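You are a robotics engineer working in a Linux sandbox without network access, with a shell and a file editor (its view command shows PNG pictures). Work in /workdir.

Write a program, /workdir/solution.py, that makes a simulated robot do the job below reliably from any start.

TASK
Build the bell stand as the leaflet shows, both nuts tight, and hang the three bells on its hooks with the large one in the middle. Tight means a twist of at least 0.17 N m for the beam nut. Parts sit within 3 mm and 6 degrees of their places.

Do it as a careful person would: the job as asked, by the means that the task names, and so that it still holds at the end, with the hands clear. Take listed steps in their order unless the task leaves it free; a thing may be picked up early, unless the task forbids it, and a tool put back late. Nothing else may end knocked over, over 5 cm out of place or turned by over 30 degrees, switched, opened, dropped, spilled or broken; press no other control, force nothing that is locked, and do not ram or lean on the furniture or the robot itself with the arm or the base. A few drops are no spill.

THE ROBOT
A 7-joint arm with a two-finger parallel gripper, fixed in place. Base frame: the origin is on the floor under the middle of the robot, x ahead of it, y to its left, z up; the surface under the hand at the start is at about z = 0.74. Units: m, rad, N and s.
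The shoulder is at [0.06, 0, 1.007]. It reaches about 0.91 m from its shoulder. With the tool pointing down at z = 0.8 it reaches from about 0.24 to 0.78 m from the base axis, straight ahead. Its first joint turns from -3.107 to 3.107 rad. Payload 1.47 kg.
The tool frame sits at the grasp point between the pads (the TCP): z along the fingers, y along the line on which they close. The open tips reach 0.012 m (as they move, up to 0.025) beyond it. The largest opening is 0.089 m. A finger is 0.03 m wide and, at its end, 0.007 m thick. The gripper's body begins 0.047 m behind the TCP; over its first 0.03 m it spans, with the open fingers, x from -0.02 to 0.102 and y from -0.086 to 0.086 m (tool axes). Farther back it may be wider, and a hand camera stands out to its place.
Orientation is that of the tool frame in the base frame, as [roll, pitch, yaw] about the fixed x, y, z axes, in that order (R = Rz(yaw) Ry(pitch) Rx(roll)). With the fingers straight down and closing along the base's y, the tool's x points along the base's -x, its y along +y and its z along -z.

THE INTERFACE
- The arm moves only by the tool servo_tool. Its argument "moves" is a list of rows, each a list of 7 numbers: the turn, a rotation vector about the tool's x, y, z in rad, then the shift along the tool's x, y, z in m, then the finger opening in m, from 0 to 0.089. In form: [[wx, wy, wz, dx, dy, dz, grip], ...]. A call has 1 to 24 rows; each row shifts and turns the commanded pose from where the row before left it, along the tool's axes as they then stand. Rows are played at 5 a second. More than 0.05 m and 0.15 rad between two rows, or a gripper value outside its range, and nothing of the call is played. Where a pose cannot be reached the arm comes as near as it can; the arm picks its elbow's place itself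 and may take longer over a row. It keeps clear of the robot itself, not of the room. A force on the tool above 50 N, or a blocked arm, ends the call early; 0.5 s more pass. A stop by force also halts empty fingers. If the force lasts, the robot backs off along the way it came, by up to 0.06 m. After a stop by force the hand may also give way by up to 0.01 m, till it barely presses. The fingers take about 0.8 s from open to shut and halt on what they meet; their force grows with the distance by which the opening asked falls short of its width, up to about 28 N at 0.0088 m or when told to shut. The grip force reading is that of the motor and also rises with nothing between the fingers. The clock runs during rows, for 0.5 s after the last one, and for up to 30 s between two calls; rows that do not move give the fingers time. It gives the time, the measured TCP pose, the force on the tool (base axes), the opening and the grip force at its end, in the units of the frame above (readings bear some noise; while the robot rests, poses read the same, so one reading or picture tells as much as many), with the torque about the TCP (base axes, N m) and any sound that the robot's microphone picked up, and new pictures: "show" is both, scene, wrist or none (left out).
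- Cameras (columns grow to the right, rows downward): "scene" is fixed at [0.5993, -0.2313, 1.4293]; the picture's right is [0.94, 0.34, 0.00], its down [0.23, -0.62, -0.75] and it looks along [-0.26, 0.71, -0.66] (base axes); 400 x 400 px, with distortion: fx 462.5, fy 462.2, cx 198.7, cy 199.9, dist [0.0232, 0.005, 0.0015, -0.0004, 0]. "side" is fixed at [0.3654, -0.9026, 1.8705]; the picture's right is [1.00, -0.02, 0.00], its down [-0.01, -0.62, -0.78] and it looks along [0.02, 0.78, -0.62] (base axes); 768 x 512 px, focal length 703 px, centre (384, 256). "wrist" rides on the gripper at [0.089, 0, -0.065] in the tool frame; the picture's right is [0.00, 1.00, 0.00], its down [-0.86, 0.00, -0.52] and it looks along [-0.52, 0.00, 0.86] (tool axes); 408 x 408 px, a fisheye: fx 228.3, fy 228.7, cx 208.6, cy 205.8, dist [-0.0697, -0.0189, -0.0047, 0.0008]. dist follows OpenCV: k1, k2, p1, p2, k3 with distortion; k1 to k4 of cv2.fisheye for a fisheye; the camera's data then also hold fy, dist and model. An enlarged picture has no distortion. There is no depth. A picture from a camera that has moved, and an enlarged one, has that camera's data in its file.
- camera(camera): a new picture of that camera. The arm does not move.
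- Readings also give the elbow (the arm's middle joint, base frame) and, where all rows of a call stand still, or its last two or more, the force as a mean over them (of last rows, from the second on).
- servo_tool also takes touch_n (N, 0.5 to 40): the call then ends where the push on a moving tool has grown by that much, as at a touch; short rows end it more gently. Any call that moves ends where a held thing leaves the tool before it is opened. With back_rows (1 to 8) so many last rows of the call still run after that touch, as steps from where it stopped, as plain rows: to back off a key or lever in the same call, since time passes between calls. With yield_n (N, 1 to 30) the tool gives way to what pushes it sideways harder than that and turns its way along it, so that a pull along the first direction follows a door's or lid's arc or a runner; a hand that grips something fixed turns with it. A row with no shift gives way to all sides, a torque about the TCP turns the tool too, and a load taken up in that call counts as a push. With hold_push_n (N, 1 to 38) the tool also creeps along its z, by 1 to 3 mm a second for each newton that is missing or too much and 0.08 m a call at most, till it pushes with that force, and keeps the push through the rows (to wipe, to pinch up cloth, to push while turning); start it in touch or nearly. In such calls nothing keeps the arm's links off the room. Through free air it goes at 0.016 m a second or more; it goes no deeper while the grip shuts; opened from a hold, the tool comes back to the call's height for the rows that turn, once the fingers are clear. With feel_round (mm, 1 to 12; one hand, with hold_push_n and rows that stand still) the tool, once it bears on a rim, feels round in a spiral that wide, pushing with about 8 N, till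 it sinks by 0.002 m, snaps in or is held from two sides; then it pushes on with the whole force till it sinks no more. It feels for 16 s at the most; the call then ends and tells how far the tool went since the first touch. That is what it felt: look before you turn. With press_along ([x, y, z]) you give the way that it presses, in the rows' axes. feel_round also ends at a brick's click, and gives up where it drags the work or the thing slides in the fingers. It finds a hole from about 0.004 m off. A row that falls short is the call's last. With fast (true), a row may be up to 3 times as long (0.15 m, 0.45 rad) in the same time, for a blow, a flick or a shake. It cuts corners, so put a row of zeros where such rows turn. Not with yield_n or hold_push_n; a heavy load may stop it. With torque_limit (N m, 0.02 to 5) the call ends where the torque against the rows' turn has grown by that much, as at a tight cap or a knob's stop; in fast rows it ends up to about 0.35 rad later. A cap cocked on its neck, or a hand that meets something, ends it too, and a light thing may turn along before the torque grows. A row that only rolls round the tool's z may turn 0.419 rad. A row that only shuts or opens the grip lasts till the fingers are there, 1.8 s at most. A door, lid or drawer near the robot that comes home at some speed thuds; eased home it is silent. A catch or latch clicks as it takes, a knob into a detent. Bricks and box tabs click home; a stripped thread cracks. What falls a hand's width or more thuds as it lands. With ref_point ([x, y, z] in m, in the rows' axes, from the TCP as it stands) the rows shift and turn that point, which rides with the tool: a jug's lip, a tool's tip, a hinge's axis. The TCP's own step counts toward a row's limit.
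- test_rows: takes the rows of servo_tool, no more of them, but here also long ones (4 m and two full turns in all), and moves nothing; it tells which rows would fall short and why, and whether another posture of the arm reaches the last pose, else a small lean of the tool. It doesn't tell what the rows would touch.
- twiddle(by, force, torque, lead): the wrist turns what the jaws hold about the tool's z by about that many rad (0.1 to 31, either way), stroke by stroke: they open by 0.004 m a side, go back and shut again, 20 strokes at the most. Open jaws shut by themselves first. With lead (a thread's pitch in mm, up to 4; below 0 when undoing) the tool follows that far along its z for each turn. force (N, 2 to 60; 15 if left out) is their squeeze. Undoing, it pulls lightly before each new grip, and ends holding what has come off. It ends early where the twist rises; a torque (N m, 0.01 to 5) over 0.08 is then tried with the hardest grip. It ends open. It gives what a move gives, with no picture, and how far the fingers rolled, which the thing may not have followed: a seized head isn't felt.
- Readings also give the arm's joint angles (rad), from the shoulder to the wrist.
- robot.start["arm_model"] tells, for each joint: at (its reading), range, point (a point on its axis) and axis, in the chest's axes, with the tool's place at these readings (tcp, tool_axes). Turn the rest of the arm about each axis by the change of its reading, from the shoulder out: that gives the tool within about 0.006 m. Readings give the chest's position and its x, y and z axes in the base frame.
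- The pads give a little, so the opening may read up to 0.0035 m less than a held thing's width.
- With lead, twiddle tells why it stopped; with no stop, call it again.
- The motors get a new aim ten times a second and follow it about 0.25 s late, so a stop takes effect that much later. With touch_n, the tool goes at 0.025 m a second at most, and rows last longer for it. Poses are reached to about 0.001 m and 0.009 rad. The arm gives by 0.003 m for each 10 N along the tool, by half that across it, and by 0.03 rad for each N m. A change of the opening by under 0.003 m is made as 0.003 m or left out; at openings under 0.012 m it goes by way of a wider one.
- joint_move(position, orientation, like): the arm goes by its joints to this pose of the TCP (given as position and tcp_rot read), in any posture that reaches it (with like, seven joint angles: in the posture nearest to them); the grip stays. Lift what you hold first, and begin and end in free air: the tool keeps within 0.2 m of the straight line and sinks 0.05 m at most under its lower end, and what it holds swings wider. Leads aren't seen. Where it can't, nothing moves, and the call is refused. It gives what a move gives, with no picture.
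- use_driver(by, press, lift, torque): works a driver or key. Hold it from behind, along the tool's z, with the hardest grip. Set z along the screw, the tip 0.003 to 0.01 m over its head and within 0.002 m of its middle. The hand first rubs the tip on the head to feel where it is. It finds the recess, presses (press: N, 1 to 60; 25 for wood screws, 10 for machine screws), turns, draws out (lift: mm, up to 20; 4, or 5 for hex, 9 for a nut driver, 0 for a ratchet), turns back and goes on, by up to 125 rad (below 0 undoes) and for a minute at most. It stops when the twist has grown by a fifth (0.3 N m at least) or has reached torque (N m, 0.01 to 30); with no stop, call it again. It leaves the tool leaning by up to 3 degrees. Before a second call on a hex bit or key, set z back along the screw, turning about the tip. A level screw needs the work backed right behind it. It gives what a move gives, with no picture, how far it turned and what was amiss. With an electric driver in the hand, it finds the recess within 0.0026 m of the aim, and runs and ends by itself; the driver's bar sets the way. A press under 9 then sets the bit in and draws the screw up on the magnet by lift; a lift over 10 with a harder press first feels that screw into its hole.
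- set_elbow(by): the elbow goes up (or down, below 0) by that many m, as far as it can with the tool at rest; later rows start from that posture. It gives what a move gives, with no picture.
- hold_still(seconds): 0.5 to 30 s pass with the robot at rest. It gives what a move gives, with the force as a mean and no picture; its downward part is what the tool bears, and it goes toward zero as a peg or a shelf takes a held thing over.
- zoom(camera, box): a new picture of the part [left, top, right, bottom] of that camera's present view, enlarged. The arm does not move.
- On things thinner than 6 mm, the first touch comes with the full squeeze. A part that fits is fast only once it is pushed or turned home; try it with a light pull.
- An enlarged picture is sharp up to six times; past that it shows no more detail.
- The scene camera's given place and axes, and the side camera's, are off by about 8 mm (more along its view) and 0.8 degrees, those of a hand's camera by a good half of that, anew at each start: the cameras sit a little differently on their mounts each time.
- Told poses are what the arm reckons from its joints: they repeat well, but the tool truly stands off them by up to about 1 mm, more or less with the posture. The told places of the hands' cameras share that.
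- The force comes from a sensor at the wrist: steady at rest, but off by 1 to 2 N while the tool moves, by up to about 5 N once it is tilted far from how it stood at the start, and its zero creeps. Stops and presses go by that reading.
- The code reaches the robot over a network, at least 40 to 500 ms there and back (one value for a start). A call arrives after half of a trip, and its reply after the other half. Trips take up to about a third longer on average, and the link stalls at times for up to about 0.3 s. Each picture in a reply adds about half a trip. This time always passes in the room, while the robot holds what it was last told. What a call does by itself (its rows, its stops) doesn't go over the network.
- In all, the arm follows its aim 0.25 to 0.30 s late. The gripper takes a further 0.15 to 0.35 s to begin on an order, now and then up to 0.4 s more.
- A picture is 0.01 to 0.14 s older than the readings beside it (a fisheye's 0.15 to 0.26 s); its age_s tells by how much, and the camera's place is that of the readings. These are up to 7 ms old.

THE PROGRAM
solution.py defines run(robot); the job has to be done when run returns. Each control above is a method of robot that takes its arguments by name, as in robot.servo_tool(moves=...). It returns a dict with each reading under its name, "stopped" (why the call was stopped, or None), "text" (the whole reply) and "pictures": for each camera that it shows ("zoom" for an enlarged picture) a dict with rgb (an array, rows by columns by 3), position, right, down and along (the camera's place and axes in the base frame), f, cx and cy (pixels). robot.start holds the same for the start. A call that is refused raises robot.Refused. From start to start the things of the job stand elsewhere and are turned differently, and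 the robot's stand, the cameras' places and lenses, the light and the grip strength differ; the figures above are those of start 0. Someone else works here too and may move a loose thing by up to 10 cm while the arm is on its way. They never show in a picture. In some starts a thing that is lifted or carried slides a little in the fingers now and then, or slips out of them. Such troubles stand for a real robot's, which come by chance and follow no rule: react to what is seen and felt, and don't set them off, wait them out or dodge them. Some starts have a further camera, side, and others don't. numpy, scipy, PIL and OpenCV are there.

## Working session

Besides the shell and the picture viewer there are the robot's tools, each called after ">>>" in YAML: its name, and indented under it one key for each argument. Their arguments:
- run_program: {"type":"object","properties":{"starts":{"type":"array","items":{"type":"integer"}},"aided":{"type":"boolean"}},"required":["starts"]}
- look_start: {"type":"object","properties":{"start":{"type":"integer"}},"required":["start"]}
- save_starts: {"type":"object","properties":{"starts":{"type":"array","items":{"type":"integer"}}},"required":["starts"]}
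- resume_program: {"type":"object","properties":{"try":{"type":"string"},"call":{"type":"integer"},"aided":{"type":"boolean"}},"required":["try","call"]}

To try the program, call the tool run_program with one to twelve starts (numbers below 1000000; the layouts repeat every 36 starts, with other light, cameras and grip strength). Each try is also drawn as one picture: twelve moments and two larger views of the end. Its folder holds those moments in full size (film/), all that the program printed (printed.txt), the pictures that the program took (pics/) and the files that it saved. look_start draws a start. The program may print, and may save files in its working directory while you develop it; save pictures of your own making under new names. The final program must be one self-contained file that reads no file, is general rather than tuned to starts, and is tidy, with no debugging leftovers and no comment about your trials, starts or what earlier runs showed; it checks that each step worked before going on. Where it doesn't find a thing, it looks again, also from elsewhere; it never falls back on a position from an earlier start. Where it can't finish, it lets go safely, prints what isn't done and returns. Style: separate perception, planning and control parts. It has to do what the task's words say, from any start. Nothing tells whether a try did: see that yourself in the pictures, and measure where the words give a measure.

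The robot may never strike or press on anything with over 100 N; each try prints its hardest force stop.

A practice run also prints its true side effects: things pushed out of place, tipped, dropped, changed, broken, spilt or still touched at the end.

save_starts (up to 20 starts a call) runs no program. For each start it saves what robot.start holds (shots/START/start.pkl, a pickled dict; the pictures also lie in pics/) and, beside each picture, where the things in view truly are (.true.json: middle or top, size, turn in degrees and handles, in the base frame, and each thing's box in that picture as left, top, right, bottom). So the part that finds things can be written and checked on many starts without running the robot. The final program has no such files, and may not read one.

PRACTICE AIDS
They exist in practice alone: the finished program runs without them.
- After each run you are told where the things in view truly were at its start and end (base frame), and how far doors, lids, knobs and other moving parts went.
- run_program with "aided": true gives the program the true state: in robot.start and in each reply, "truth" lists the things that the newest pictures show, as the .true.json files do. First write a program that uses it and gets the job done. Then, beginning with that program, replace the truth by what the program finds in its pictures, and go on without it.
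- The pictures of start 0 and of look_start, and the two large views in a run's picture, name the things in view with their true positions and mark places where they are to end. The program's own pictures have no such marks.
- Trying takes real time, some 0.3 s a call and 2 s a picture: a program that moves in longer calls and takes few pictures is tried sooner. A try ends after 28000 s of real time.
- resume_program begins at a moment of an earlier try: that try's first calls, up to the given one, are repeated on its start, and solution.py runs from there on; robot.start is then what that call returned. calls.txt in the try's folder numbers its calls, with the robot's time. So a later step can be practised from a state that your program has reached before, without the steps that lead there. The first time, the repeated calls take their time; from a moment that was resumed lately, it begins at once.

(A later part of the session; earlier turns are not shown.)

```bash
cd /workdir && sed -n 1,480p src/30_perception.py
```

```text
# ======================================================================================
# Perception
# ======================================================================================

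WIDE_FOCAL, WIDE_SIZE, WIDE_CENTRE = 228.0, (640, 480), np.array([320.0, 280.0])

Match = namedtuple("Match", "view points pixels normals weights offsets backed tolerance")
Prior = namedtuple("Prior", "pose sigmas axes pivot")


def picture_pose(picture):
    axes = np.column_stack([picture["right"], picture["down"], picture["along"]])
    return frame(Rotation.from_matrix(axes).as_matrix(), picture["position"])


class HandCamera:
    """The fisheye on the hand: its told mount and what calibration adds to that."""

    def __init__(self, start):
        self.lens = start["pictures"]["wrist"]
        axes = Rotation.from_matrix(np.array(start["arm_model"]["tool_axes"]).T).as_matrix()
        self.told_mount = inverse(frame(axes, start["position"])) @ picture_pose(self.lens)
        self.error = np.zeros(7)  # shift, turn and relative focal length
        self.tint = None
        grid = np.stack(np.meshgrid(*map(np.arange, WIDE_SIZE)), -1)
        self.wide_map = self.raw_pixels((grid - WIDE_CENTRE) / WIDE_FOCAL).astype(np.float32)
        size = np.array(self.lens["rgb"].shape[1::-1])
        self.wide_valid = (((self.wide_map > 2) & (self.wide_map < size - 3)).all(-1)
                           & (np.linalg.norm(self.wide_map - size / 2, axis=-1) < 0.51 * size[0]))

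    @property
    def mount(self):
        return self.told_mount @ shift(self.error[:3]) @ spin(self.error[3:6])

    def raw_pixels(self, slopes):
        """Where lines of sight (x / z, y / z) fall in the fisheye's own picture."""
        lens = self.lens
        radius = np.linalg.norm(slopes, axis=-1, keepdims=True) + 1e-9
        theta = np.arctan(radius)
        bent = theta * (1 + sum(k * theta ** (2 * i + 2) for i, k in enumerate(lens["dist"])))
        return slopes / radius * bent * (lens["f"], lens["fy"]) + (lens["cx"] - .5, lens["cy"] - .5)

    def zoom_box(self, tool, points):
        """The box of the fisheye's picture that holds the points, or None if they are outside."""
        local = apply(inverse(tool @ self.mount), points)
        local = local[local[:, 2] > 0.45 * np.linalg.norm(local, axis=1)]
        if not len(local):
            return None
        pixels = self.raw_pixels(local[:, :2] / local[:, 2:])
        middle, half = (pixels.min(0) + pixels.max(0)) / 2, np.ptp(pixels, axis=0) / 2
        half = np.maximum(half + 4, 28)
        size = self.lens["rgb"].shape[1::-1]
        low, high = np.clip(middle - half, 8, size), np.clip(middle + half, 0, np.array(size) - 8)
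        return [int(v) for v in (*low, *high)] if (high - low > 15).all() else None


class View:
    """One picture of the hand camera, without distortion, with a map of how brassy it is."""

    def __init__(self, picture, camera, opening):
        self.camera, self.opening = camera, opening
        self.tool = picture_pose(picture) @ inverse(camera.told_mount)
        rgb = np.asarray(picture["rgb"], np.float32)
        if picture.get("model") == "fisheye":
            rgb = cv2.remap(rgb, camera.wide_map, None, cv2.INTER_LINEAR)
            self.told_focal, self.centre, valid = WIDE_FOCAL, WIDE_CENTRE, camera.wide_valid
        else:
            rgb = cv2.GaussianBlur(rgb, (0, 0), 0.8)
            self.told_focal = picture["f"]
            self.centre = np.array([picture["cx"], picture["cy"]]) - 0.5
            valid = np.ones(rgb.shape[:2], bool)
        self.size, self.valid = np.array(rgb.shape[1::-1]), valid
        self.free = valid & ~self.cover(self.behind_hand, 3 * MM)
        light = rgb.mean(2)
        usable = self.free if self.free.mean() > 0.05 else valid
        self.light = light / max(np.percentile(light[usable], 30), 10)
        yellow = (rgb[..., 1] - rgb[..., 2]) / (rgb[..., 1] + rgb[..., 2] + 20)
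        self.tint = np.median(yellow[usable & (self.light < 1.1)])
        self.yellow = yellow - (self.tint if camera.tint is None else camera.tint)
        brass = np.maximum(np.clip((self.yellow - 0.03) / 0.08, 0, 1),
                           0.8 * np.clip((self.light - 1.8) / 0.6, 0, 1))
        self.image = np.dstack([rgb, brass]).astype(np.float32)
        self.glaring = (light > 200) | (self.light > 2.6)

    @property
    def pose(self):
        return self.tool @ self.camera.mount

    @property
    def focal(self):
        return self.told_focal * (1 + self.camera.error[6])

    def project(self, points):
        """Pixels and depths of points."""
        local = apply(inverse(self.pose), points)
        depth = local[..., 2]
        return self.focal * local[..., :2] / np.maximum(depth, 5 * MM)[..., None] + self.centre, depth

    def rays(self, pixels):
        slopes = (np.asarray(pixels) - self.centre) / self.focal
        return np.concatenate([slopes, np.ones_like(slopes[..., :1])], -1) @ self.pose[:3, :3].T

    def hit(self, pixel, height):
        """Where a pixel's line of sight meets a level plane, 3 m away at most."""
        eye, ray = self.pose[:3, 3], self.rays(pixel)
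        return eye + ray * min((height - eye[2]) / min(ray[2], -1e-3), 3)

    def sample(self, image, pixels, outside=0):
        """An image's values at the nearest pixels."""
        cells = np.round(pixels).astype(int)
        inside = ((cells >= 0) & (cells < self.size)).all(-1)
        cells = np.clip(cells, 0, self.size - 1)
        return np.where(inside, image[cells[..., 1], cells[..., 0]], outside)

    def behind_hand(self, points, margin=0.0):
        """Whether the fingers or the palm hide each point."""
        eye = self.camera.mount[:3, 3]
        way = apply(inverse(self.tool), points) - eye
        way[np.abs(way) < 1e-9] = 1e-9
        boxes = hand_boxes(self.opening)[:-2] + margin * np.array([[-1], [1]])
        crossing = (boxes - eye) / way[:, None, None]
        enter, leave = crossing.min(2).max(2), crossing.max(2).min(2)
        return ((enter < leave) & (enter < 1) & (leave > 0)).any(1)

    def cover(self, hides, *args):
        """The mask of the pixels where hides(points) holds for points far away."""
        grid = np.stack(np.meshgrid(*(np.arange(2, n + 2, 5) for n in self.size)), -1)
        hidden = hides(self.pose[:3, 3] + 2 * self.rays(grid.reshape(-1, 2)), *args)
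        hidden = hidden.reshape(grid.shape[:2]).astype(np.float32)
        return cv2.resize(hidden, tuple(int(n) for n in self.size)) > 0.2


def paint(canvas, pixels, spans, values=None):
    """Fill the convex pieces of a projected shape."""
    fixed = np.round(np.clip(pixels, -4000, 4000) * 16).astype(np.int32)
    for k, (a, b) in enumerate(spans):
        value = 1 if values is None else float(values[k])
        cv2.fillConvexPoly(canvas, cv2.convexHull(fixed[a:b]), value, shift=4)
    return canvas


class Scenery:
    """What else shows in a view: the depth of other parts, the hand and the leaflet."""

    def __init__(self, view, scene, parts=None):
        self.view, self.scene, self.leaflet = view, scene, leaflet_solid(scene.leaflet, 2 * MM)
        self.parts = list(scene.parts) if parts is None else parts
        self.depth = np.full(view.size[::-1], 9.0, np.float32)
        for part in self.parts:
            pixels, depth = view.project(apply(part.pose, part.shape.vertices))
            pieces = [(depth[a:b].mean(), (a, b)) for a, b in part.shape.spans if depth[a:b].min() > 0.01]
            if not pieces or (pixels.max(0) < 0).any() or (pixels.min(0) > view.size).any():
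                continue
            depths, spans = zip(*sorted(pieces, reverse=True))
            self.depth = np.minimum(self.depth, paint(np.full_like(self.depth, 9), pixels, spans, depths))
        self.depth = cv2.erode(self.depth, np.ones((5, 5)))

    def test(self, points):
        """For each point, whether it is in sight, and whether something bright is behind it."""
        view = self.view
        pixels, depth = view.project(points)
        other = view.sample(self.depth, pixels, 9)
        seen = view.sample(view.valid, pixels, False) & (depth > 0.02) & (other > depth + 0.02)
        seen &= ((pixels > 3) & (pixels < view.size - 4)).all(1) & ~view.behind_hand(points, 0.7 * MM)
        eye = view.pose[:3, 3]
        seen &= ~self.leaflet.hides(eye, points)
        return seen, (other < 8) | self.off_table(eye + 10 * (points - eye))

    def off_table(self, points):
        """Whether the line of sight to each far point ends on the leaflet or the wall."""
        eye, wall = self.view.pose[:3, 3], inverse(self.scene.wall)[0]
        way = points - eye
        ground = eye + way * ((self.scene.table - eye[2]) / np.minimum(way[:, 2:], -1e-3))
        return self.leaflet.hides(eye, points) | (ground @ wall[:3] + wall[3] > -3 * MM)

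    def open_ground(self):
        """The mask of the pixels that show neither the hand, the leaflet, the wall nor a known part."""
        behind = cv2.dilate(self.view.cover(self.off_table).astype(np.uint8), np.ones((5, 5)))
        return self.view.free & (self.depth > 8) & (behind == 0)


def outline(view, shape, pose):
    """Points on a shape's outline in a view.

    Returns them in its own frame and as pixels, their normals, and which lie over its own body.
    """
    pixels, depth = view.project(apply(pose, shape.vertices))
    low = np.maximum(pixels.min(0), 0) - 4
    extent = np.minimum(pixels.max(0), view.size) + 4 - low
    spans = [(a, b) for a, b in shape.spans if depth[a:b].min() > 0.01]
    if (extent < 9).any() or not spans:
        return np.zeros((0, 3)), np.zeros((0, 2)), np.zeros((0, 2)), np.zeros(0, bool)
    mask = paint(np.zeros((2 * extent[::-1] + 1).astype(int), np.uint8), 2 * (pixels - low), spans,
                 [1 + (a >= shape.head_start) for a, _ in spans])
    spacing = np.clip(extent.max() / 70, 1.5, 4)
    starts, ends, shares = [], [], []
    for a, b in spans:
        hull = a + cv2.convexHull(pixels[a:b].astype(np.float32), returnPoints=False)[:, 0]
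        after = np.roll(hull, -1)
        lengths = np.linalg.norm(pixels[after] - pixels[hull], axis=1)
        run = np.concatenate([[0], np.cumsum(lengths)])
        at = np.arange(spacing / 2, run[-1], spacing)
        k = np.searchsorted(run, at) - 1
        starts.append(hull[k])
        ends.append(after[k])
        shares.append((at - run[k]) / lengths[k])
    i, j, share = map(np.concatenate, (starts, ends, shares))
    along = pixels[j] - pixels[i]
    spots = pixels[i] + share[:, None] * along
    normals = along[:, ::-1] * (1, -1) / np.linalg.norm(along, axis=1, keepdims=True)
    keep = ((spots > 0) & (spots < view.size - 1)).all(1)
    in_front = (i >= shape.head_start) & (depth[i] < view.project(apply(pose, shape.centre))[1] - 8 * MM)
    for out in (0.9, 2.5):
        cells = np.clip(np.round(2 * (spots + out * normals - low)), 0, np.array(mask.shape[::-1]) - 1)
        beyond = mask[cells[:, 1].astype(int), cells[:, 0].astype(int)]
        keep &= beyond <= in_front
    share = share * depth[i] / (share * depth[i] + (1 - share) * depth[j])
    points = shape.vertices[i] + share[:, None] * (shape.vertices[j] - shape.vertices[i])
    return points[keep], spots[keep], normals[keep], beyond[keep] > 0


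def match_edges(scenery, shape, pose, reach):
    """Look for the brass edge within reach pixels of each visible outline point."""
    view = scenery.view
    points, pixels, normals, inner = outline(view, shape, pose)
    seen, backed = scenery.test(apply(pose, points))
    points, pixels, normals, backed = (a[seen] for a in (points, pixels, normals, backed | inner))
    if not len(points):
        return Match(view, points, pixels, normals, np.zeros(0), np.zeros(0), backed, 0.0)
    below, depth = view.project(apply(pose, points - 5 * MM * Z))
    backed |= (points[:, 2] < shape.skirt) & (((below - pixels) * normals).sum(1) > 0.7)
    steps = np.arange(-np.ceil(reach) - 3, np.ceil(reach) + 3.01, 0.5)
    probes = (pixels[:, None] + steps[:, None] * normals[:, None]).astype(np.float32)
    values = cv2.remap(view.image, probes, None, cv2.INTER_LINEAR, borderMode=cv2.BORDER_REPLICATE)
    change = values[:, 8:-4, :3] - values[:, 4:-8, :3]
    contrast = np.sqrt((change ** 2).mean(2) + 4 * (change[..., 1] - change[..., 2]) ** 2)
    leaving = np.clip(values[:, :-12, 3] - values[:, 12:, 3], 0, 1)
    leaving[backed] = 0.5
    peak = np.zeros(contrast.shape, bool)
    peak[:, 1:-1] = (contrast[:, 1:-1] >= contrast[:, :-2]) & (contrast[:, 1:-1] > contrast[:, 2:])
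    strength = peak * contrast / (contrast + 15) * (0.05 + leaving)
    steps = steps[6:-6]
    best = (strength * np.exp(-0.5 * (steps / (0.7 * reach)) ** 2)).argmax(1).clip(1, len(steps) - 2)
    rows = np.arange(len(best))
    before, at, after = (contrast[rows, best + k] for k in (-1, 0, 1))
    bend = np.minimum(before - 2 * at + after, -1e-6)
    offsets = steps[best] + 0.5 * np.clip(0.5 * (before - after) / bend, -1, 1)
    return Match(view, points, pixels + offsets[:, None] * normals, normals,
                 strength[rows, best], offsets, backed, np.maximum(0.4 * MM * view.focal / depth, 1.3))


def displaced(prior, change):
    """The prior's pose, shifted and turned about its pivot along its axes."""
    return shift(prior.axes @ change[:3]) @ spin(prior.axes @ change[3:], prior.pivot) @ prior.pose


def resting_prior(shape, pose, slide=15 * MM, height=0.5 * MM):
    """A part on a level surface slides and turns freely; one on its side also rolls."""
    centre = apply(pose, shape.centre)
    if pose[2, 2] > 0.9:
        turn = 1e-4 if shape.turned else 0.3
        return Prior(pose, np.array([slide, slide, height, 0.002, 0.002, turn]), np.eye(3), centre)
    along = unit(pose[:3, 2] * (1, 1, 0))
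    axes = np.column_stack([along, np.cross(Z, along), Z])
    roll, pitch = (1e-4, 0.01) if shape.turned else (0.2, 0.04)
    return Prior(pose, np.array([slide, slide, height + 0.3 * MM, roll, pitch, 0.3]), axes, centre)


def held_priors(pose, tool):
    """A held part stays between the pads, but can slide along them and swing about the grip."""
    pads, sigmas = apply(tool, 0.01 * Z), np.array([5 * MM, 0.4 * MM, 5 * MM, 0.02, 0.15, 0.03])
    return [Prior(shift(-sag * Z) @ spin(swing * tool[:3, 1], pads) @ pose, sigmas, tool[:3, :3], pads)
            for sag, swing in [(0, 0), (0.01, 0), (0, 0.3), (0, -0.3), (0, 0.6), (0, -0.6)]]


def seated_priors(part, seat):
    """A part on a rod has little play, but a nut may be at any height; a bell swings on its hook."""
    if part.kind in BELLS:
        sigmas = np.array([0.5 * MM, 3 * MM, 0.7 * MM, 0.08, 0.08, 0.2])
        return [Prior(part.pose, sigmas, seat[:3, :3], apply(seat, (RING_HEIGHT[part.kind] + 9 * MM) * Z))]
    rise, turn = 3 * MM if part.kind == "nut" else 1 * MM, 1e-4 if part.shape.turned else 0.01
    sigmas = np.array([1 * MM, 1 * MM, rise, 0.005, 0.005, turn])
    poses = [part.pose] + [shift(k * THREAD * Z) @ seat for k in (0, 1) if part.kind == "nut"]
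    return [Prior(pose, sigmas, np.eye(3), apply(pose, part.shape.centre)) for pose in poses]


def fit_pose(sceneries, shape, prior, search):
    """Fit a shape's outline to the edges in some views, from up to search metres off.

    Returns the pose and the last edge matches.
    """
    change, pose = np.zeros(6), prior.pose
    scales = [s.view.focal / max(s.view.project(apply(pose, shape.centre))[1], 0.05) for s in sceneries]
    for stage in (1, 0.7, 0.5, 0.3, 0.2, 0.1, 0, 0):
        reaches = [np.clip(stage * search * scale, 3, 45) for scale in scales]
        matches = [match_edges(s, shape, pose, reach) for s, reach in zip(sceneries, reaches)]
        for _ in range(3):
            normal, pull = np.diag(prior.sigmas ** -2.0), change * prior.sigmas ** -2.0
            for match, reach in zip(matches, reaches):
                view, points = match.view, apply(pose, match.points)
                pixels, depth = view.project(points)
                miss = ((pixels - match.pixels) * match.normals).sum(1)
                slope = np.column_stack([view.focal * match.normals,
                                         -((pixels - view.centre) * match.normals).sum(1)])
                slope = slope / depth[:, None] @ view.pose[:3, :3].T
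                lever = points - prior.pivot - prior.axes @ change[:3]
                jacobian = np.hstack([slope @ prior.axes, np.cross(lever, slope) @ prior.axes])
                spread = reach / 3
                weights = 0.3 * match.weights / (spread ** 2 + miss ** 2)
                normal += jacobian.T @ (jacobian * weights[:, None])
                pull += jacobian.T @ (weights * miss)
            change = change - np.linalg.solve(normal, pull)
            pose = displaced(prior, change)
    return pose, matches


def fit_ring(sceneries, shape, prior):
    """Fit a bell that is nearly at its prior's pose, but may be turned any way about its axis."""
    fits = [fit_pose(sceneries, shape, prior._replace(pose=prior.pose @ spin(turn * DEG * Z)), 3 * MM)
            for turn in range(0, 180, 20)]
    return max(fits, key=lambda fit: support(fit[1])[0])


def support(matches):
    """The share of an outline that has an edge where it should, and how many points tell so."""
    agree = total = 0.0
    for match in matches:
        trust = np.where(match.backed, 0.3, 1.0)
        agree += trust @ ((np.abs(match.offsets) < match.tolerance) & (match.weights > 0.08))
        total += trust.sum()
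    return agree / max(total, 1.0), total


def brass_share(scenery, shape, pose):
    """How much of a shape is in sight, and how much of that looks like brass."""
    points = apply(pose, shape.points)
    seen = scenery.test(points)[0]
    if not seen.any():
        return 0.0, 0.0
    view = scenery.view
    brass = cv2.dilate(view.image[..., 3], np.ones((3, 3)))
    return seen.mean(), (view.sample(brass, view.project(points[seen])[0]) > 0.35).mean()


def brass_patches(scenery):
    """Brass on the dark table that no known part explains, as (point, radius), largest first."""
    view, table = scenery.view, scenery.scene.table
    ground = scenery.open_ground & (cv2.erode(scenery.depth, np.ones((5, 5))) > 8)
    yellow = (view.yellow > 0.085) & ground
    brass = cv2.morphologyEx((yellow | (view.glaring & ground)).astype(np.uint8),
                             cv2.MORPH_CLOSE, np.ones((5, 5)))
    count, labels, stats, centres = cv2.connectedComponentsWithStats(brass)
    patches = []
    for k in range(1, count):
        point = view.hit(centres[k], table + 0.02)
        metres = view.project(point)[1] / view.focal
        area = stats[k, cv2.CC_STAT_AREA] * metres ** 2
        if area < 150 * MM ** 2 or np.linalg.norm(point[:2]) > 1.05 or metres > 2.3 * MM:
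            continue
        patch = (labels == k).astype(np.uint8)
        rim = (cv2.dilate(patch, np.ones((9, 9))) > cv2.dilate(patch, np.ones((5, 5)))) & ground
        if rim.any() and (view.light[rim] < 1.6).mean() > 0.5:
            radius = np.linalg.norm(np.argwhere(patch)[:, ::-1] - centres[k], axis=1).max() * metres
            if radius < 0.3 and view.light[patch > 0].max() > 1.8 and yellow[patch > 0].mean() > 0.1:
                patches.append((area, point, radius))
    return [patch[1:] for patch in sorted(patches, key=lambda patch: -patch[0])]


def guess_poses(scenery, point, kinds, each=3):
    """For each kind, the resting poses whose silhouettes best cover the brass round a point."""
    view, table = scenery.view, scenery.scene.table
    pixel, depth = view.project(point)
    scale = min(1.0, depth / view.focal / (0.9 * MM))
    ground = scenery.open_ground.astype(np.float32)
    brass = view.image[..., 3] * ground * ((view.yellow > 0.03) | view.glaring)
    ground, brass = (cv2.resize(image.astype(np.float32), None, fx=scale, fy=scale,
                                interpolation=cv2.INTER_AREA) for image in (ground, brass))
    count, labels = cv2.connectedComponents((cv2.dilate(brass, np.ones((3, 3))) > 0.5).astype(np.uint8))
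    if count < 2:
        return []
    cells = np.argwhere(labels)
    nearness = np.exp(-((cells[:, ::-1] - pixel * scale) ** 2).sum(1) / (2 * 15 ** 2))
    brass = brass * (labels == np.bincount(labels[labels > 0], nearness + 1e-9).argmax())
    area, pad = brass.sum(), 40
    ground, brass = (np.pad(image, pad) for image in (ground, brass))
    guesses = []
    for kind in kinds:
        shape, scored = SHAPES[kind], []
        for rest in shape.rests:
            height = apply(rest, shape.points.mean(0))
            middle = view.hit(pixel, table + height[2])
            pose = shift(middle - height) @ rest
            pixels = view.project(apply(pose, shape.vertices))[0] * scale
            low = pixels.min(0) - 1
            size = (pixels.max(0) + 2 - low).astype(int)[::-1]
            if (size >= brass.shape).any():
                continue
            mask = paint(np.zeros(size, np.float32), pixels - low, shape.spans)
            if not 0.15 * area < mask.sum() < 2.5 * area:
                continue
            covered, visible = (cv2.matchTemplate(image, mask, cv2.TM_CCORR) for image in (brass, ground))
            overlap = covered / (area + 2 * (visible - covered) + 0.3 * (mask.sum() - visible))
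            _, score, _, corner = cv2.minMaxLoc(overlap)
            moved = view.hit(pixel + (np.array(corner) - pad - low) / scale, middle[2])
            scored.append((score, shift(moved - middle) @ pose))
        chosen = []
        for score, pose in sorted(scored, key=lambda entry: -entry[0]):
            if len(chosen) < each and all(np.linalg.norm(turn_between(pose, other)) > 28 * DEG
                                          for _, _, other in chosen):
                chosen.append((score, kind, pose))
        guesses += chosen
    return sorted(guesses, key=lambda guess: -guess[0])


def identify(scenery, point, kinds, height_error=0.7 * MM):
    """The part that best explains the brass round a point, or None."""
    guesses = guess_poses(scenery, point, kinds)
    best, best_merit = None, 0.0
    for overlap, kind, pose in guesses[:8]:
        if overlap < 0.55 * guesses[0][0]:
            break
        shape = SHAPES[kind]
        prior = resting_prior(shape, pose, height=height_error)
        pose, matches = fit_pose([scenery], shape, prior, 4 * MM + 2 * height_error)
        if kind in BELLS and support(matches)[0] > 0.55:
            pose, matches = fit_ring([scenery], shape, resting_prior(shape, pose))
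        agreement, count = support(matches)
        visible, brassy = brass_share(scenery, shape, pose)
        merit = agreement ** 2 * overlap
        if agreement > 0.74 and count > 25 and visible > 0.55 and brassy > 0.85 and merit > best_merit:
            best, best_merit = Part(kind, pose), merit
    return best


def edge_evidence(scenery, reach):
    """For each pixel and each of eight directions, from 0 to 1, whether a new edge is that near.

    A ninth layer tells where there may be brass. Where something else shows, all are in between.
    """
    view, scene = scenery.view, scenery.scene
    shade = cv2.GaussianBlur(np.log(view.image[..., :3] + 15), (0, 0), 1.0)
    shade = np.dstack([shade.mean(2), 2 * (shade[..., 1] - shade[..., 2])])
    dx, dy = (cv2.Sobel(shade, cv2.CV_32F, k, 1 - k) for k in (1, 0))
    edges = cv2.Canny((1e3 * dx).astype(np.int16), (1e3 * dy).astype(np.int16), 120, 240, L2gradient=True)
    directions = np.arctan2(2 * (dx * dy).sum(2), (dx * dx - dy * dy).sum(2))
    known = np.zeros_like(edges)
    for part in scenery.parts:
        for pixel in outline(view, part.shape, part.pose)[1]:
            cv2.circle(known, np.round(pixel).astype(int).tolist(), 2, 1, -1)
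    layers = []
    for direction in np.arange(8) * np.pi / 4:
        fitting = (edges > 0) & (known == 0) & (np.cos(directions - direction) > np.cos(45 * DEG))
        layers.append(np.exp(-(cv2.distanceTransform(np.uint8(~fitting), cv2.DIST_L2, 3) / reach) ** 2))
    layers.append(cv2.dilate(view.image[..., 3], np.ones((3, 3))))
    evidence = np.dstack(layers)
    others = Scenery(view, scene, [part for part in scenery.parts if part.kind != "base"])
    evidence[~others.open_ground] = [0.45] * 8 + [0.7]
    evidence[[0, -1]] = evidence[:, [0, -1]] = [0.35] * 8 + [0.5]
    return evidence


def sweep(sceneries, shape, spots, count=14):
    """The resting poses at some spots whose outlines have the most edges in all the views."""
    middle, found = np.median(spots, axis=0), []
    offsets = (spots - middle).astype(np.float32)
    maps = [edge_evidence(s, 3 * MM * s.view.focal / s.view.project(middle)[1]) for s in sceneries]
    for rest in shape.rests + shape.leans:
        pose, scores = shift(middle) @ rest, np.zeros(len(spots))
        for scenery, evidence in zip(sceneries, maps):
            view = scenery.view
            points, _, normals, inner = outline(view, shape, pose)
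            pick = np.flatnonzero(~inner)[::max((~inner).sum() // 24, 1)]
            layers = np.round(np.arctan2(normals[pick, 1], normals[pick, 0]) * 8 / np.pi).astype(int) % 8
            points = np.vstack([points[pick], (shape.centre + 2 * points[pick[::3]]) / 3])
            layers = np.pad(layers, (0, len(points) - len(layers)), constant_values=8)
            local = apply(inverse(view.pose) @ pose, points).astype(np.float32)
            local = local + (offsets @ view.pose[:3, :3]).astype(np.float32)[:, None]
            u, v = (np.clip(view.focal * local[..., k] / local[..., 2] + view.centre[k] + 0.5,
                            0, view.size[k] - 1).astype(int) for k in (0, 1))
```

```bash
cd /workdir && sed -n 480,760p src/30_perception.py
```

```text
                            0, view.size[k] - 1).astype(int) for k in (0, 1))
            scores += evidence[v, u, layers].sum(1) / max(len(layers), 1)
        for _ in range(3):
            best = scores.argmax()
            found.append((scores[best], shift(offsets[best]) @ pose))
            scores[np.linalg.norm(spots - spots[best], axis=1) < 0.015] = 0
    chosen = []
    for _, pose in sorted(found, key=lambda entry: -entry[0]):
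        alike = [other for other in chosen if np.linalg.norm(apply(pose - other, shape.centre)) < 0.02]
        if len(chosen) < count and len(alike) < count // 2 and not any(
                np.linalg.norm(turn_between(pose, other)) < 20 * DEG for other in alike):
            chosen.append(pose)
    return chosen


def free_fit(sceneries, part, poses):
    """The best fit of a part that may lie any way, starting from each of some poses.

    Returns the share of its outline that has edges, and its pose.
    """
    shape, best = part.shape, (0.0, None)
    others = cKDTree(np.vstack([other.points for other in sceneries[0].parts] + [-Z]))
    for pose in poses:
        for search in (8 * MM, 3 * MM):
            prior = Prior(pose, np.repeat([8 * MM, 0.25], 3), np.eye(3), apply(pose, shape.centre))
            pose, matches = fit_pose(sceneries, shape, prior, search)
        if part.kind in BELLS and support(matches)[0] > 0.55:
            pose, matches = fit_ring(sceneries, shape, prior._replace(pose=pose))
        agreement, count = support(matches)
        points = apply(pose, shape.points)
        sunk = (others.query(points)[0] < 2 * MM) | (points[:, 2] < sceneries[0].scene.table - 3 * MM)
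        if agreement > best[0] and count > 40 and sunk.mean() < 0.25:
            best = (agreement, pose)
    return best


def calibrate(camera, sightings, table):
    """Fit the camera's mount, the table's height and the parts' poses to all sightings.

    A sighting is (part, edge match). Returns the table's height; the rest is set in place.
    """
    parts = list(dict.fromkeys(part for part, _ in sightings))
    priors = [resting_prior(part.shape, shift((table - part.bottom) * Z) @ part.pose, 0.03, 0.3 * MM)
              for part in parts]
    sigmas = np.concatenate([[8 * MM] * 3, [0.01] * 3, [0.003], [2 * MM]] + [p.sigmas for p in priors])

    def settle(scaled):
        values = scaled * sigmas
        camera.error = values[:7]
        for part, prior, change in zip(parts, priors, values[8:].reshape(-1, 6)):
            part.pose = shift(values[7] * Z) @ displaced(prior, change)
        return table + values[7]

    def misses(scaled):
        settle(scaled)
        rows = [scaled]
        for part, match in sightings:
            pixels, depth = match.view.project(apply(part.pose, match.points))
            miss = ((pixels - match.pixels) * match.normals).sum(1) * depth / match.view.focal
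            weights = match.weights / (1 + match.offsets ** 2)
            rows.append(miss / (0.15 * MM) * np.sqrt(6 * weights / max(weights.sum(), 20)))
        return np.concatenate(rows)

    return settle(least_squares(misses, np.zeros(len(sigmas)), method="lm").x)


def whiteness(views, points, leaflet=None):
    """How much lighter than the table some points look, from 0 to 1; 0.5 where they don't show."""
    total, seen = np.zeros((2, len(points)))
    for view in views:
        eye, (pixels, depth) = view.pose[:3, 3], view.project(points)
        weight = view.sample(view.free, pixels, False) * (depth > 0.1)
        weight = weight / np.maximum(np.linalg.norm(points - eye, axis=1), 0.1) ** 6
        if leaflet is not None:
            weight *= ~leaflet.hides(eye, points)
        total += weight * np.clip(view.sample(view.light, pixels) - 1.4, 0, 1)
        seen += weight
    return np.where(seen > 0, total / np.maximum(seen, 1e-6), 0.5).astype(np.float32)


def find_leaflet(views, table):
    """The leaflet's pose, from its bright front edge on the dark table, or None."""
    cell, half = 4 * MM, 275
    axis = (np.arange(2 * half + 1) - half) * cell
    ground = np.dstack([*np.meshgrid(axis, axis), np.full((len(axis),) * 2, table)])
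    white = whiteness(views, ground.reshape(-1, 3)).reshape(ground.shape[:2])
    width = int(round(LEAFLET_WIDTH / cell))
    end = width // 2
    best = (0.35, None)
    for bearing in np.arange(-180, 180, 1.0):
        turning = cv2.getRotationMatrix2D((half, half), bearing, 1)
        turned = cv2.warpAffine(white, turning, white.shape, borderValue=0.5)[:, half:]
        strip, spot = cv2.blur(turned, (3, width - 4)), cv2.blur(turned, (3, 5))
        behind, corner = np.roll(strip, -2, 1), np.roll(spot, -3, 1)
        edges = [behind - np.roll(strip, 2, 1)]
        edges += [np.roll(corner, side * (end - 3), 0) - np.roll(corner, side * (end + 3), 0)
                  for side in (-1, 1)]
        _, score, _, (x, y) = cv2.minMaxLoc(0.6 * np.minimum.reduce(edges) + 0.4 * edges[0])
        if score > best[0]:
            best = (score, spin(bearing * DEG * Z) @ shift([x * cell, (y - half) * cell, table]))
    return best[1]


def find_wall(views, leaflet):
    """A pose on the table's back edge, x into the wall; at the leaflet's back if none shows."""
    depths, beside = np.arange(-8, 60) * 3 * MM + LEAFLET_DEPTH, np.arange(-0.6, 0.6, 0.01)
    grid = np.array(list(itertools.product(depths, beside[np.abs(beside) > 0.23], [0])))
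    best = (0.1, leaflet @ shift(LEAFLET_DEPTH * X))
    for turn in np.arange(-4, 4.1, 0.5) * DEG:
        pose = leaflet @ spin(turn * Z)
        white = whiteness(views, apply(pose, grid), leaflet_solid(leaflet, 15 * MM))
        profile = white.reshape(len(depths), -1).mean(1)
        rise = profile[4:] - profile[:-4]
        if rise.max() > best[0]:
            best = (rise.max(), pose @ shift(depths[rise.argmax() + 2] * X))
    return best[1]


class Eyes:
    """Takes pictures with the hand camera and keeps the scene in step with them."""

    def __init__(self, robot, hand, scene):
        self.robot, self.hand, self.scene = robot, hand, scene
        self.camera = HandCamera(robot.start)

    def view(self, points=None, margin=0.0):
        """A new picture: the whole, or a close-up round some points (None if they are outside)."""
        self.hand.settle()
        if points is None:
            picture = self.robot.camera(camera="wrist")["pictures"]["wrist"]
        else:
            around = margin * np.vstack([np.eye(3), -np.eye(3)])
            box = self.camera.zoom_box(self.hand.pose, (points[:, None] + around).reshape(-1, 3))
            if box is None:
                return None
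            picture = self.robot.zoom(camera="wrist", box=box)["pictures"]["zoom"]
        view = View(picture, self.camera, self.hand.width)
        if self.scene.held:
            self.scene.held.pose = view.tool @ self.scene.grip
        return view

    def size_up(self, views):
        """Find the leaflet, the wall and, roughly, the base. Returns whether all were found."""
        scene = self.scene
        self.camera.tint = np.median([view.tint for view in views])
        scene.leaflet = find_leaflet(views, scene.table)
        if scene.leaflet is None:
            return False
        scene.wall = find_wall(views, scene.leaflet)
        patches = [(scenery, point, radius) for scenery in (Scenery(view, scene) for view in views)
                   for point, radius in brass_patches(scenery) if radius > 0.07]
        for scenery, point, _ in sorted(patches, key=lambda patch: patch[0].view.project(patch[1])[1]):
            base = identify(scenery, point, ["base"], 6 * MM)
            if base:
                scene.parts = [base]
                return True
        return False

    def calibrate(self, views):
        """Fit the camera's mount to views of the base from different sides."""
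        scene, base = self.scene, self.scene.first("base")
        for search, height in ((20 * MM, 8 * MM), (6 * MM, 2 * MM), (2 * MM, 0.5 * MM)):
            prior = resting_prior(base.shape, base.pose, height=height)
            fits = [fit_pose([Scenery(view, scene, [])], base.shape, prior, search)[1] for view in views]
            sightings = [(base, matches[0]) for matches in fits if support(matches)[0] > 0.7]
            if len(sightings) < 4:
                return False
            scene.table = calibrate(self.camera, sightings, scene.table)
        return True

    def scan(self):
        """Drop the loose parts that have left their places, and add those that have turned up."""
        scene, view = self.scene, self.view()
        confirmed = []
        for part in scene.loose():
            visible, brassy = brass_share(Scenery(view, scene, scene.besides(part)), part.shape, part.pose)
            if visible > 0.4 and view.project(part.centre)[1] < 0.55:
                if brassy < 0.75:
                    scene.parts.remove(part)
                else:
                    confirmed.append(part)
        tried = []
        while len(tried) < 12:
            patches = [(point, radius) for point, radius in brass_patches(Scenery(view, scene))
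                       if all(np.linalg.norm(point - other) > 0.015 for other in tried)]
            kinds = set(scene.missing()) | {part.kind for part in scene.loose() if part not in confirmed}
            if not patches or not kinds:
                break
            point, radius = patches[0]
            tried.append(point)
            if not scene.missing() and np.linalg.norm(point - view.tool[:3, 3]) > 0.35:
                continue
            close = self.view(point[None], 1.3 * radius + 0.015)
            part = close and identify(Scenery(close, scene), point, sorted(kinds))
            if part and self.admit(part, confirmed):
                confirmed.append(part)

    def admit(self, part, confirmed):
        """Add a part to the scene, in place of one of its kind that may have been moved."""
        scene = self.scene
        if part.kind not in scene.missing():
            doubtful = [other for other in scene.loose() if other.kind == part.kind and other not in confirmed]
            gone = min(doubtful, key=lambda other: np.linalg.norm(other.centre - part.centre))
            if np.linalg.norm(gone.centre - part.centre) > 0.16:
                return False
            scene.parts.remove(gone)
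        scene.parts.append(part)
        return True

    def fit(self, part, priors_in, search):
        """The part's pose in a new close-up, or None if it does not show where it is expected.

        priors_in gives the likely poses for a view. Small changes are tried first, and a larger
        one has to fit clearly better.
        """
        view = self.view(part.points[::10], search + 4 * MM)
        if view is None:
            return None
        scenery = Scenery(view, self.scene, self.scene.besides(part))
        best, needed = None, 0.65
        priors = priors_in(view)
        for prior, reach in [(priors[0], 1.5 * MM), (priors[0], 5 * MM)] + [(p, search) for p in priors]:
            pose, matches = fit_pose([scenery], part.shape, prior, reach)
            agreement, count = support(matches)
            if agreement > needed and count > 20 and brass_share(scenery, part.shape, pose)[1] > 0.8:
                best, needed = pose, agreement + 0.05
            if needed > 0.93:
                break
        return best

    def locate(self, part, search=6 * MM):
        """Measure where a part rests on the table. Returns whether it was found."""
        level = Part(part.kind, tipped(part.pose, 0) if part.upright else part.pose, part.shape)
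        rest = shift((self.scene.table - level.bottom) * Z) @ level.pose
        pose = self.fit(part, lambda view: [resting_prior(part.shape, rest)], search)
        if pose is not None and part.kind == "base":
            self.scene.move_base(pose)
        if pose is not None:
            part.pose = pose
        return pose is not None

    def check_stand(self):
        """Measure where the stand is. Returns whether it was found."""
        return self.locate(self.scene.whole_stand())

    def check_seat(self, part):
        """Measure a part on the stand. Returns whether it sits as it should; a nut may be high."""
        seat = self.scene.seat_pose(part.seat)
        pose = self.fit(part, lambda view: seated_priors(part, seat), 4 * MM)
        if pose is None:
            return False
        miss = apply(pose, part.shape.centre * Z) - apply(seat, part.shape.centre * Z)
        if part.kind == "nut":
            miss[2] -= np.clip(miss[2], 0, THREAD)
        if np.linalg.norm(miss) > 4 * MM:
            return False
        part.pose = seat if part.kind == "pillar" else pose
        return True

    def check_grip(self):
        """Measure how the held part lies in the hand. Returns whether it was found there."""
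        scene, part = self.scene, self.scene.held
        self.hand.settle()
        part.pose = self.hand.pose @ scene.grip
        pose = self.fit(part, lambda view: held_priors(part.pose, view.tool), 10 * MM)
        if pose is not None:
            part.pose, scene.grip = pose, scene.grip @ inverse(part.pose) @ pose
        return pose is not None
```

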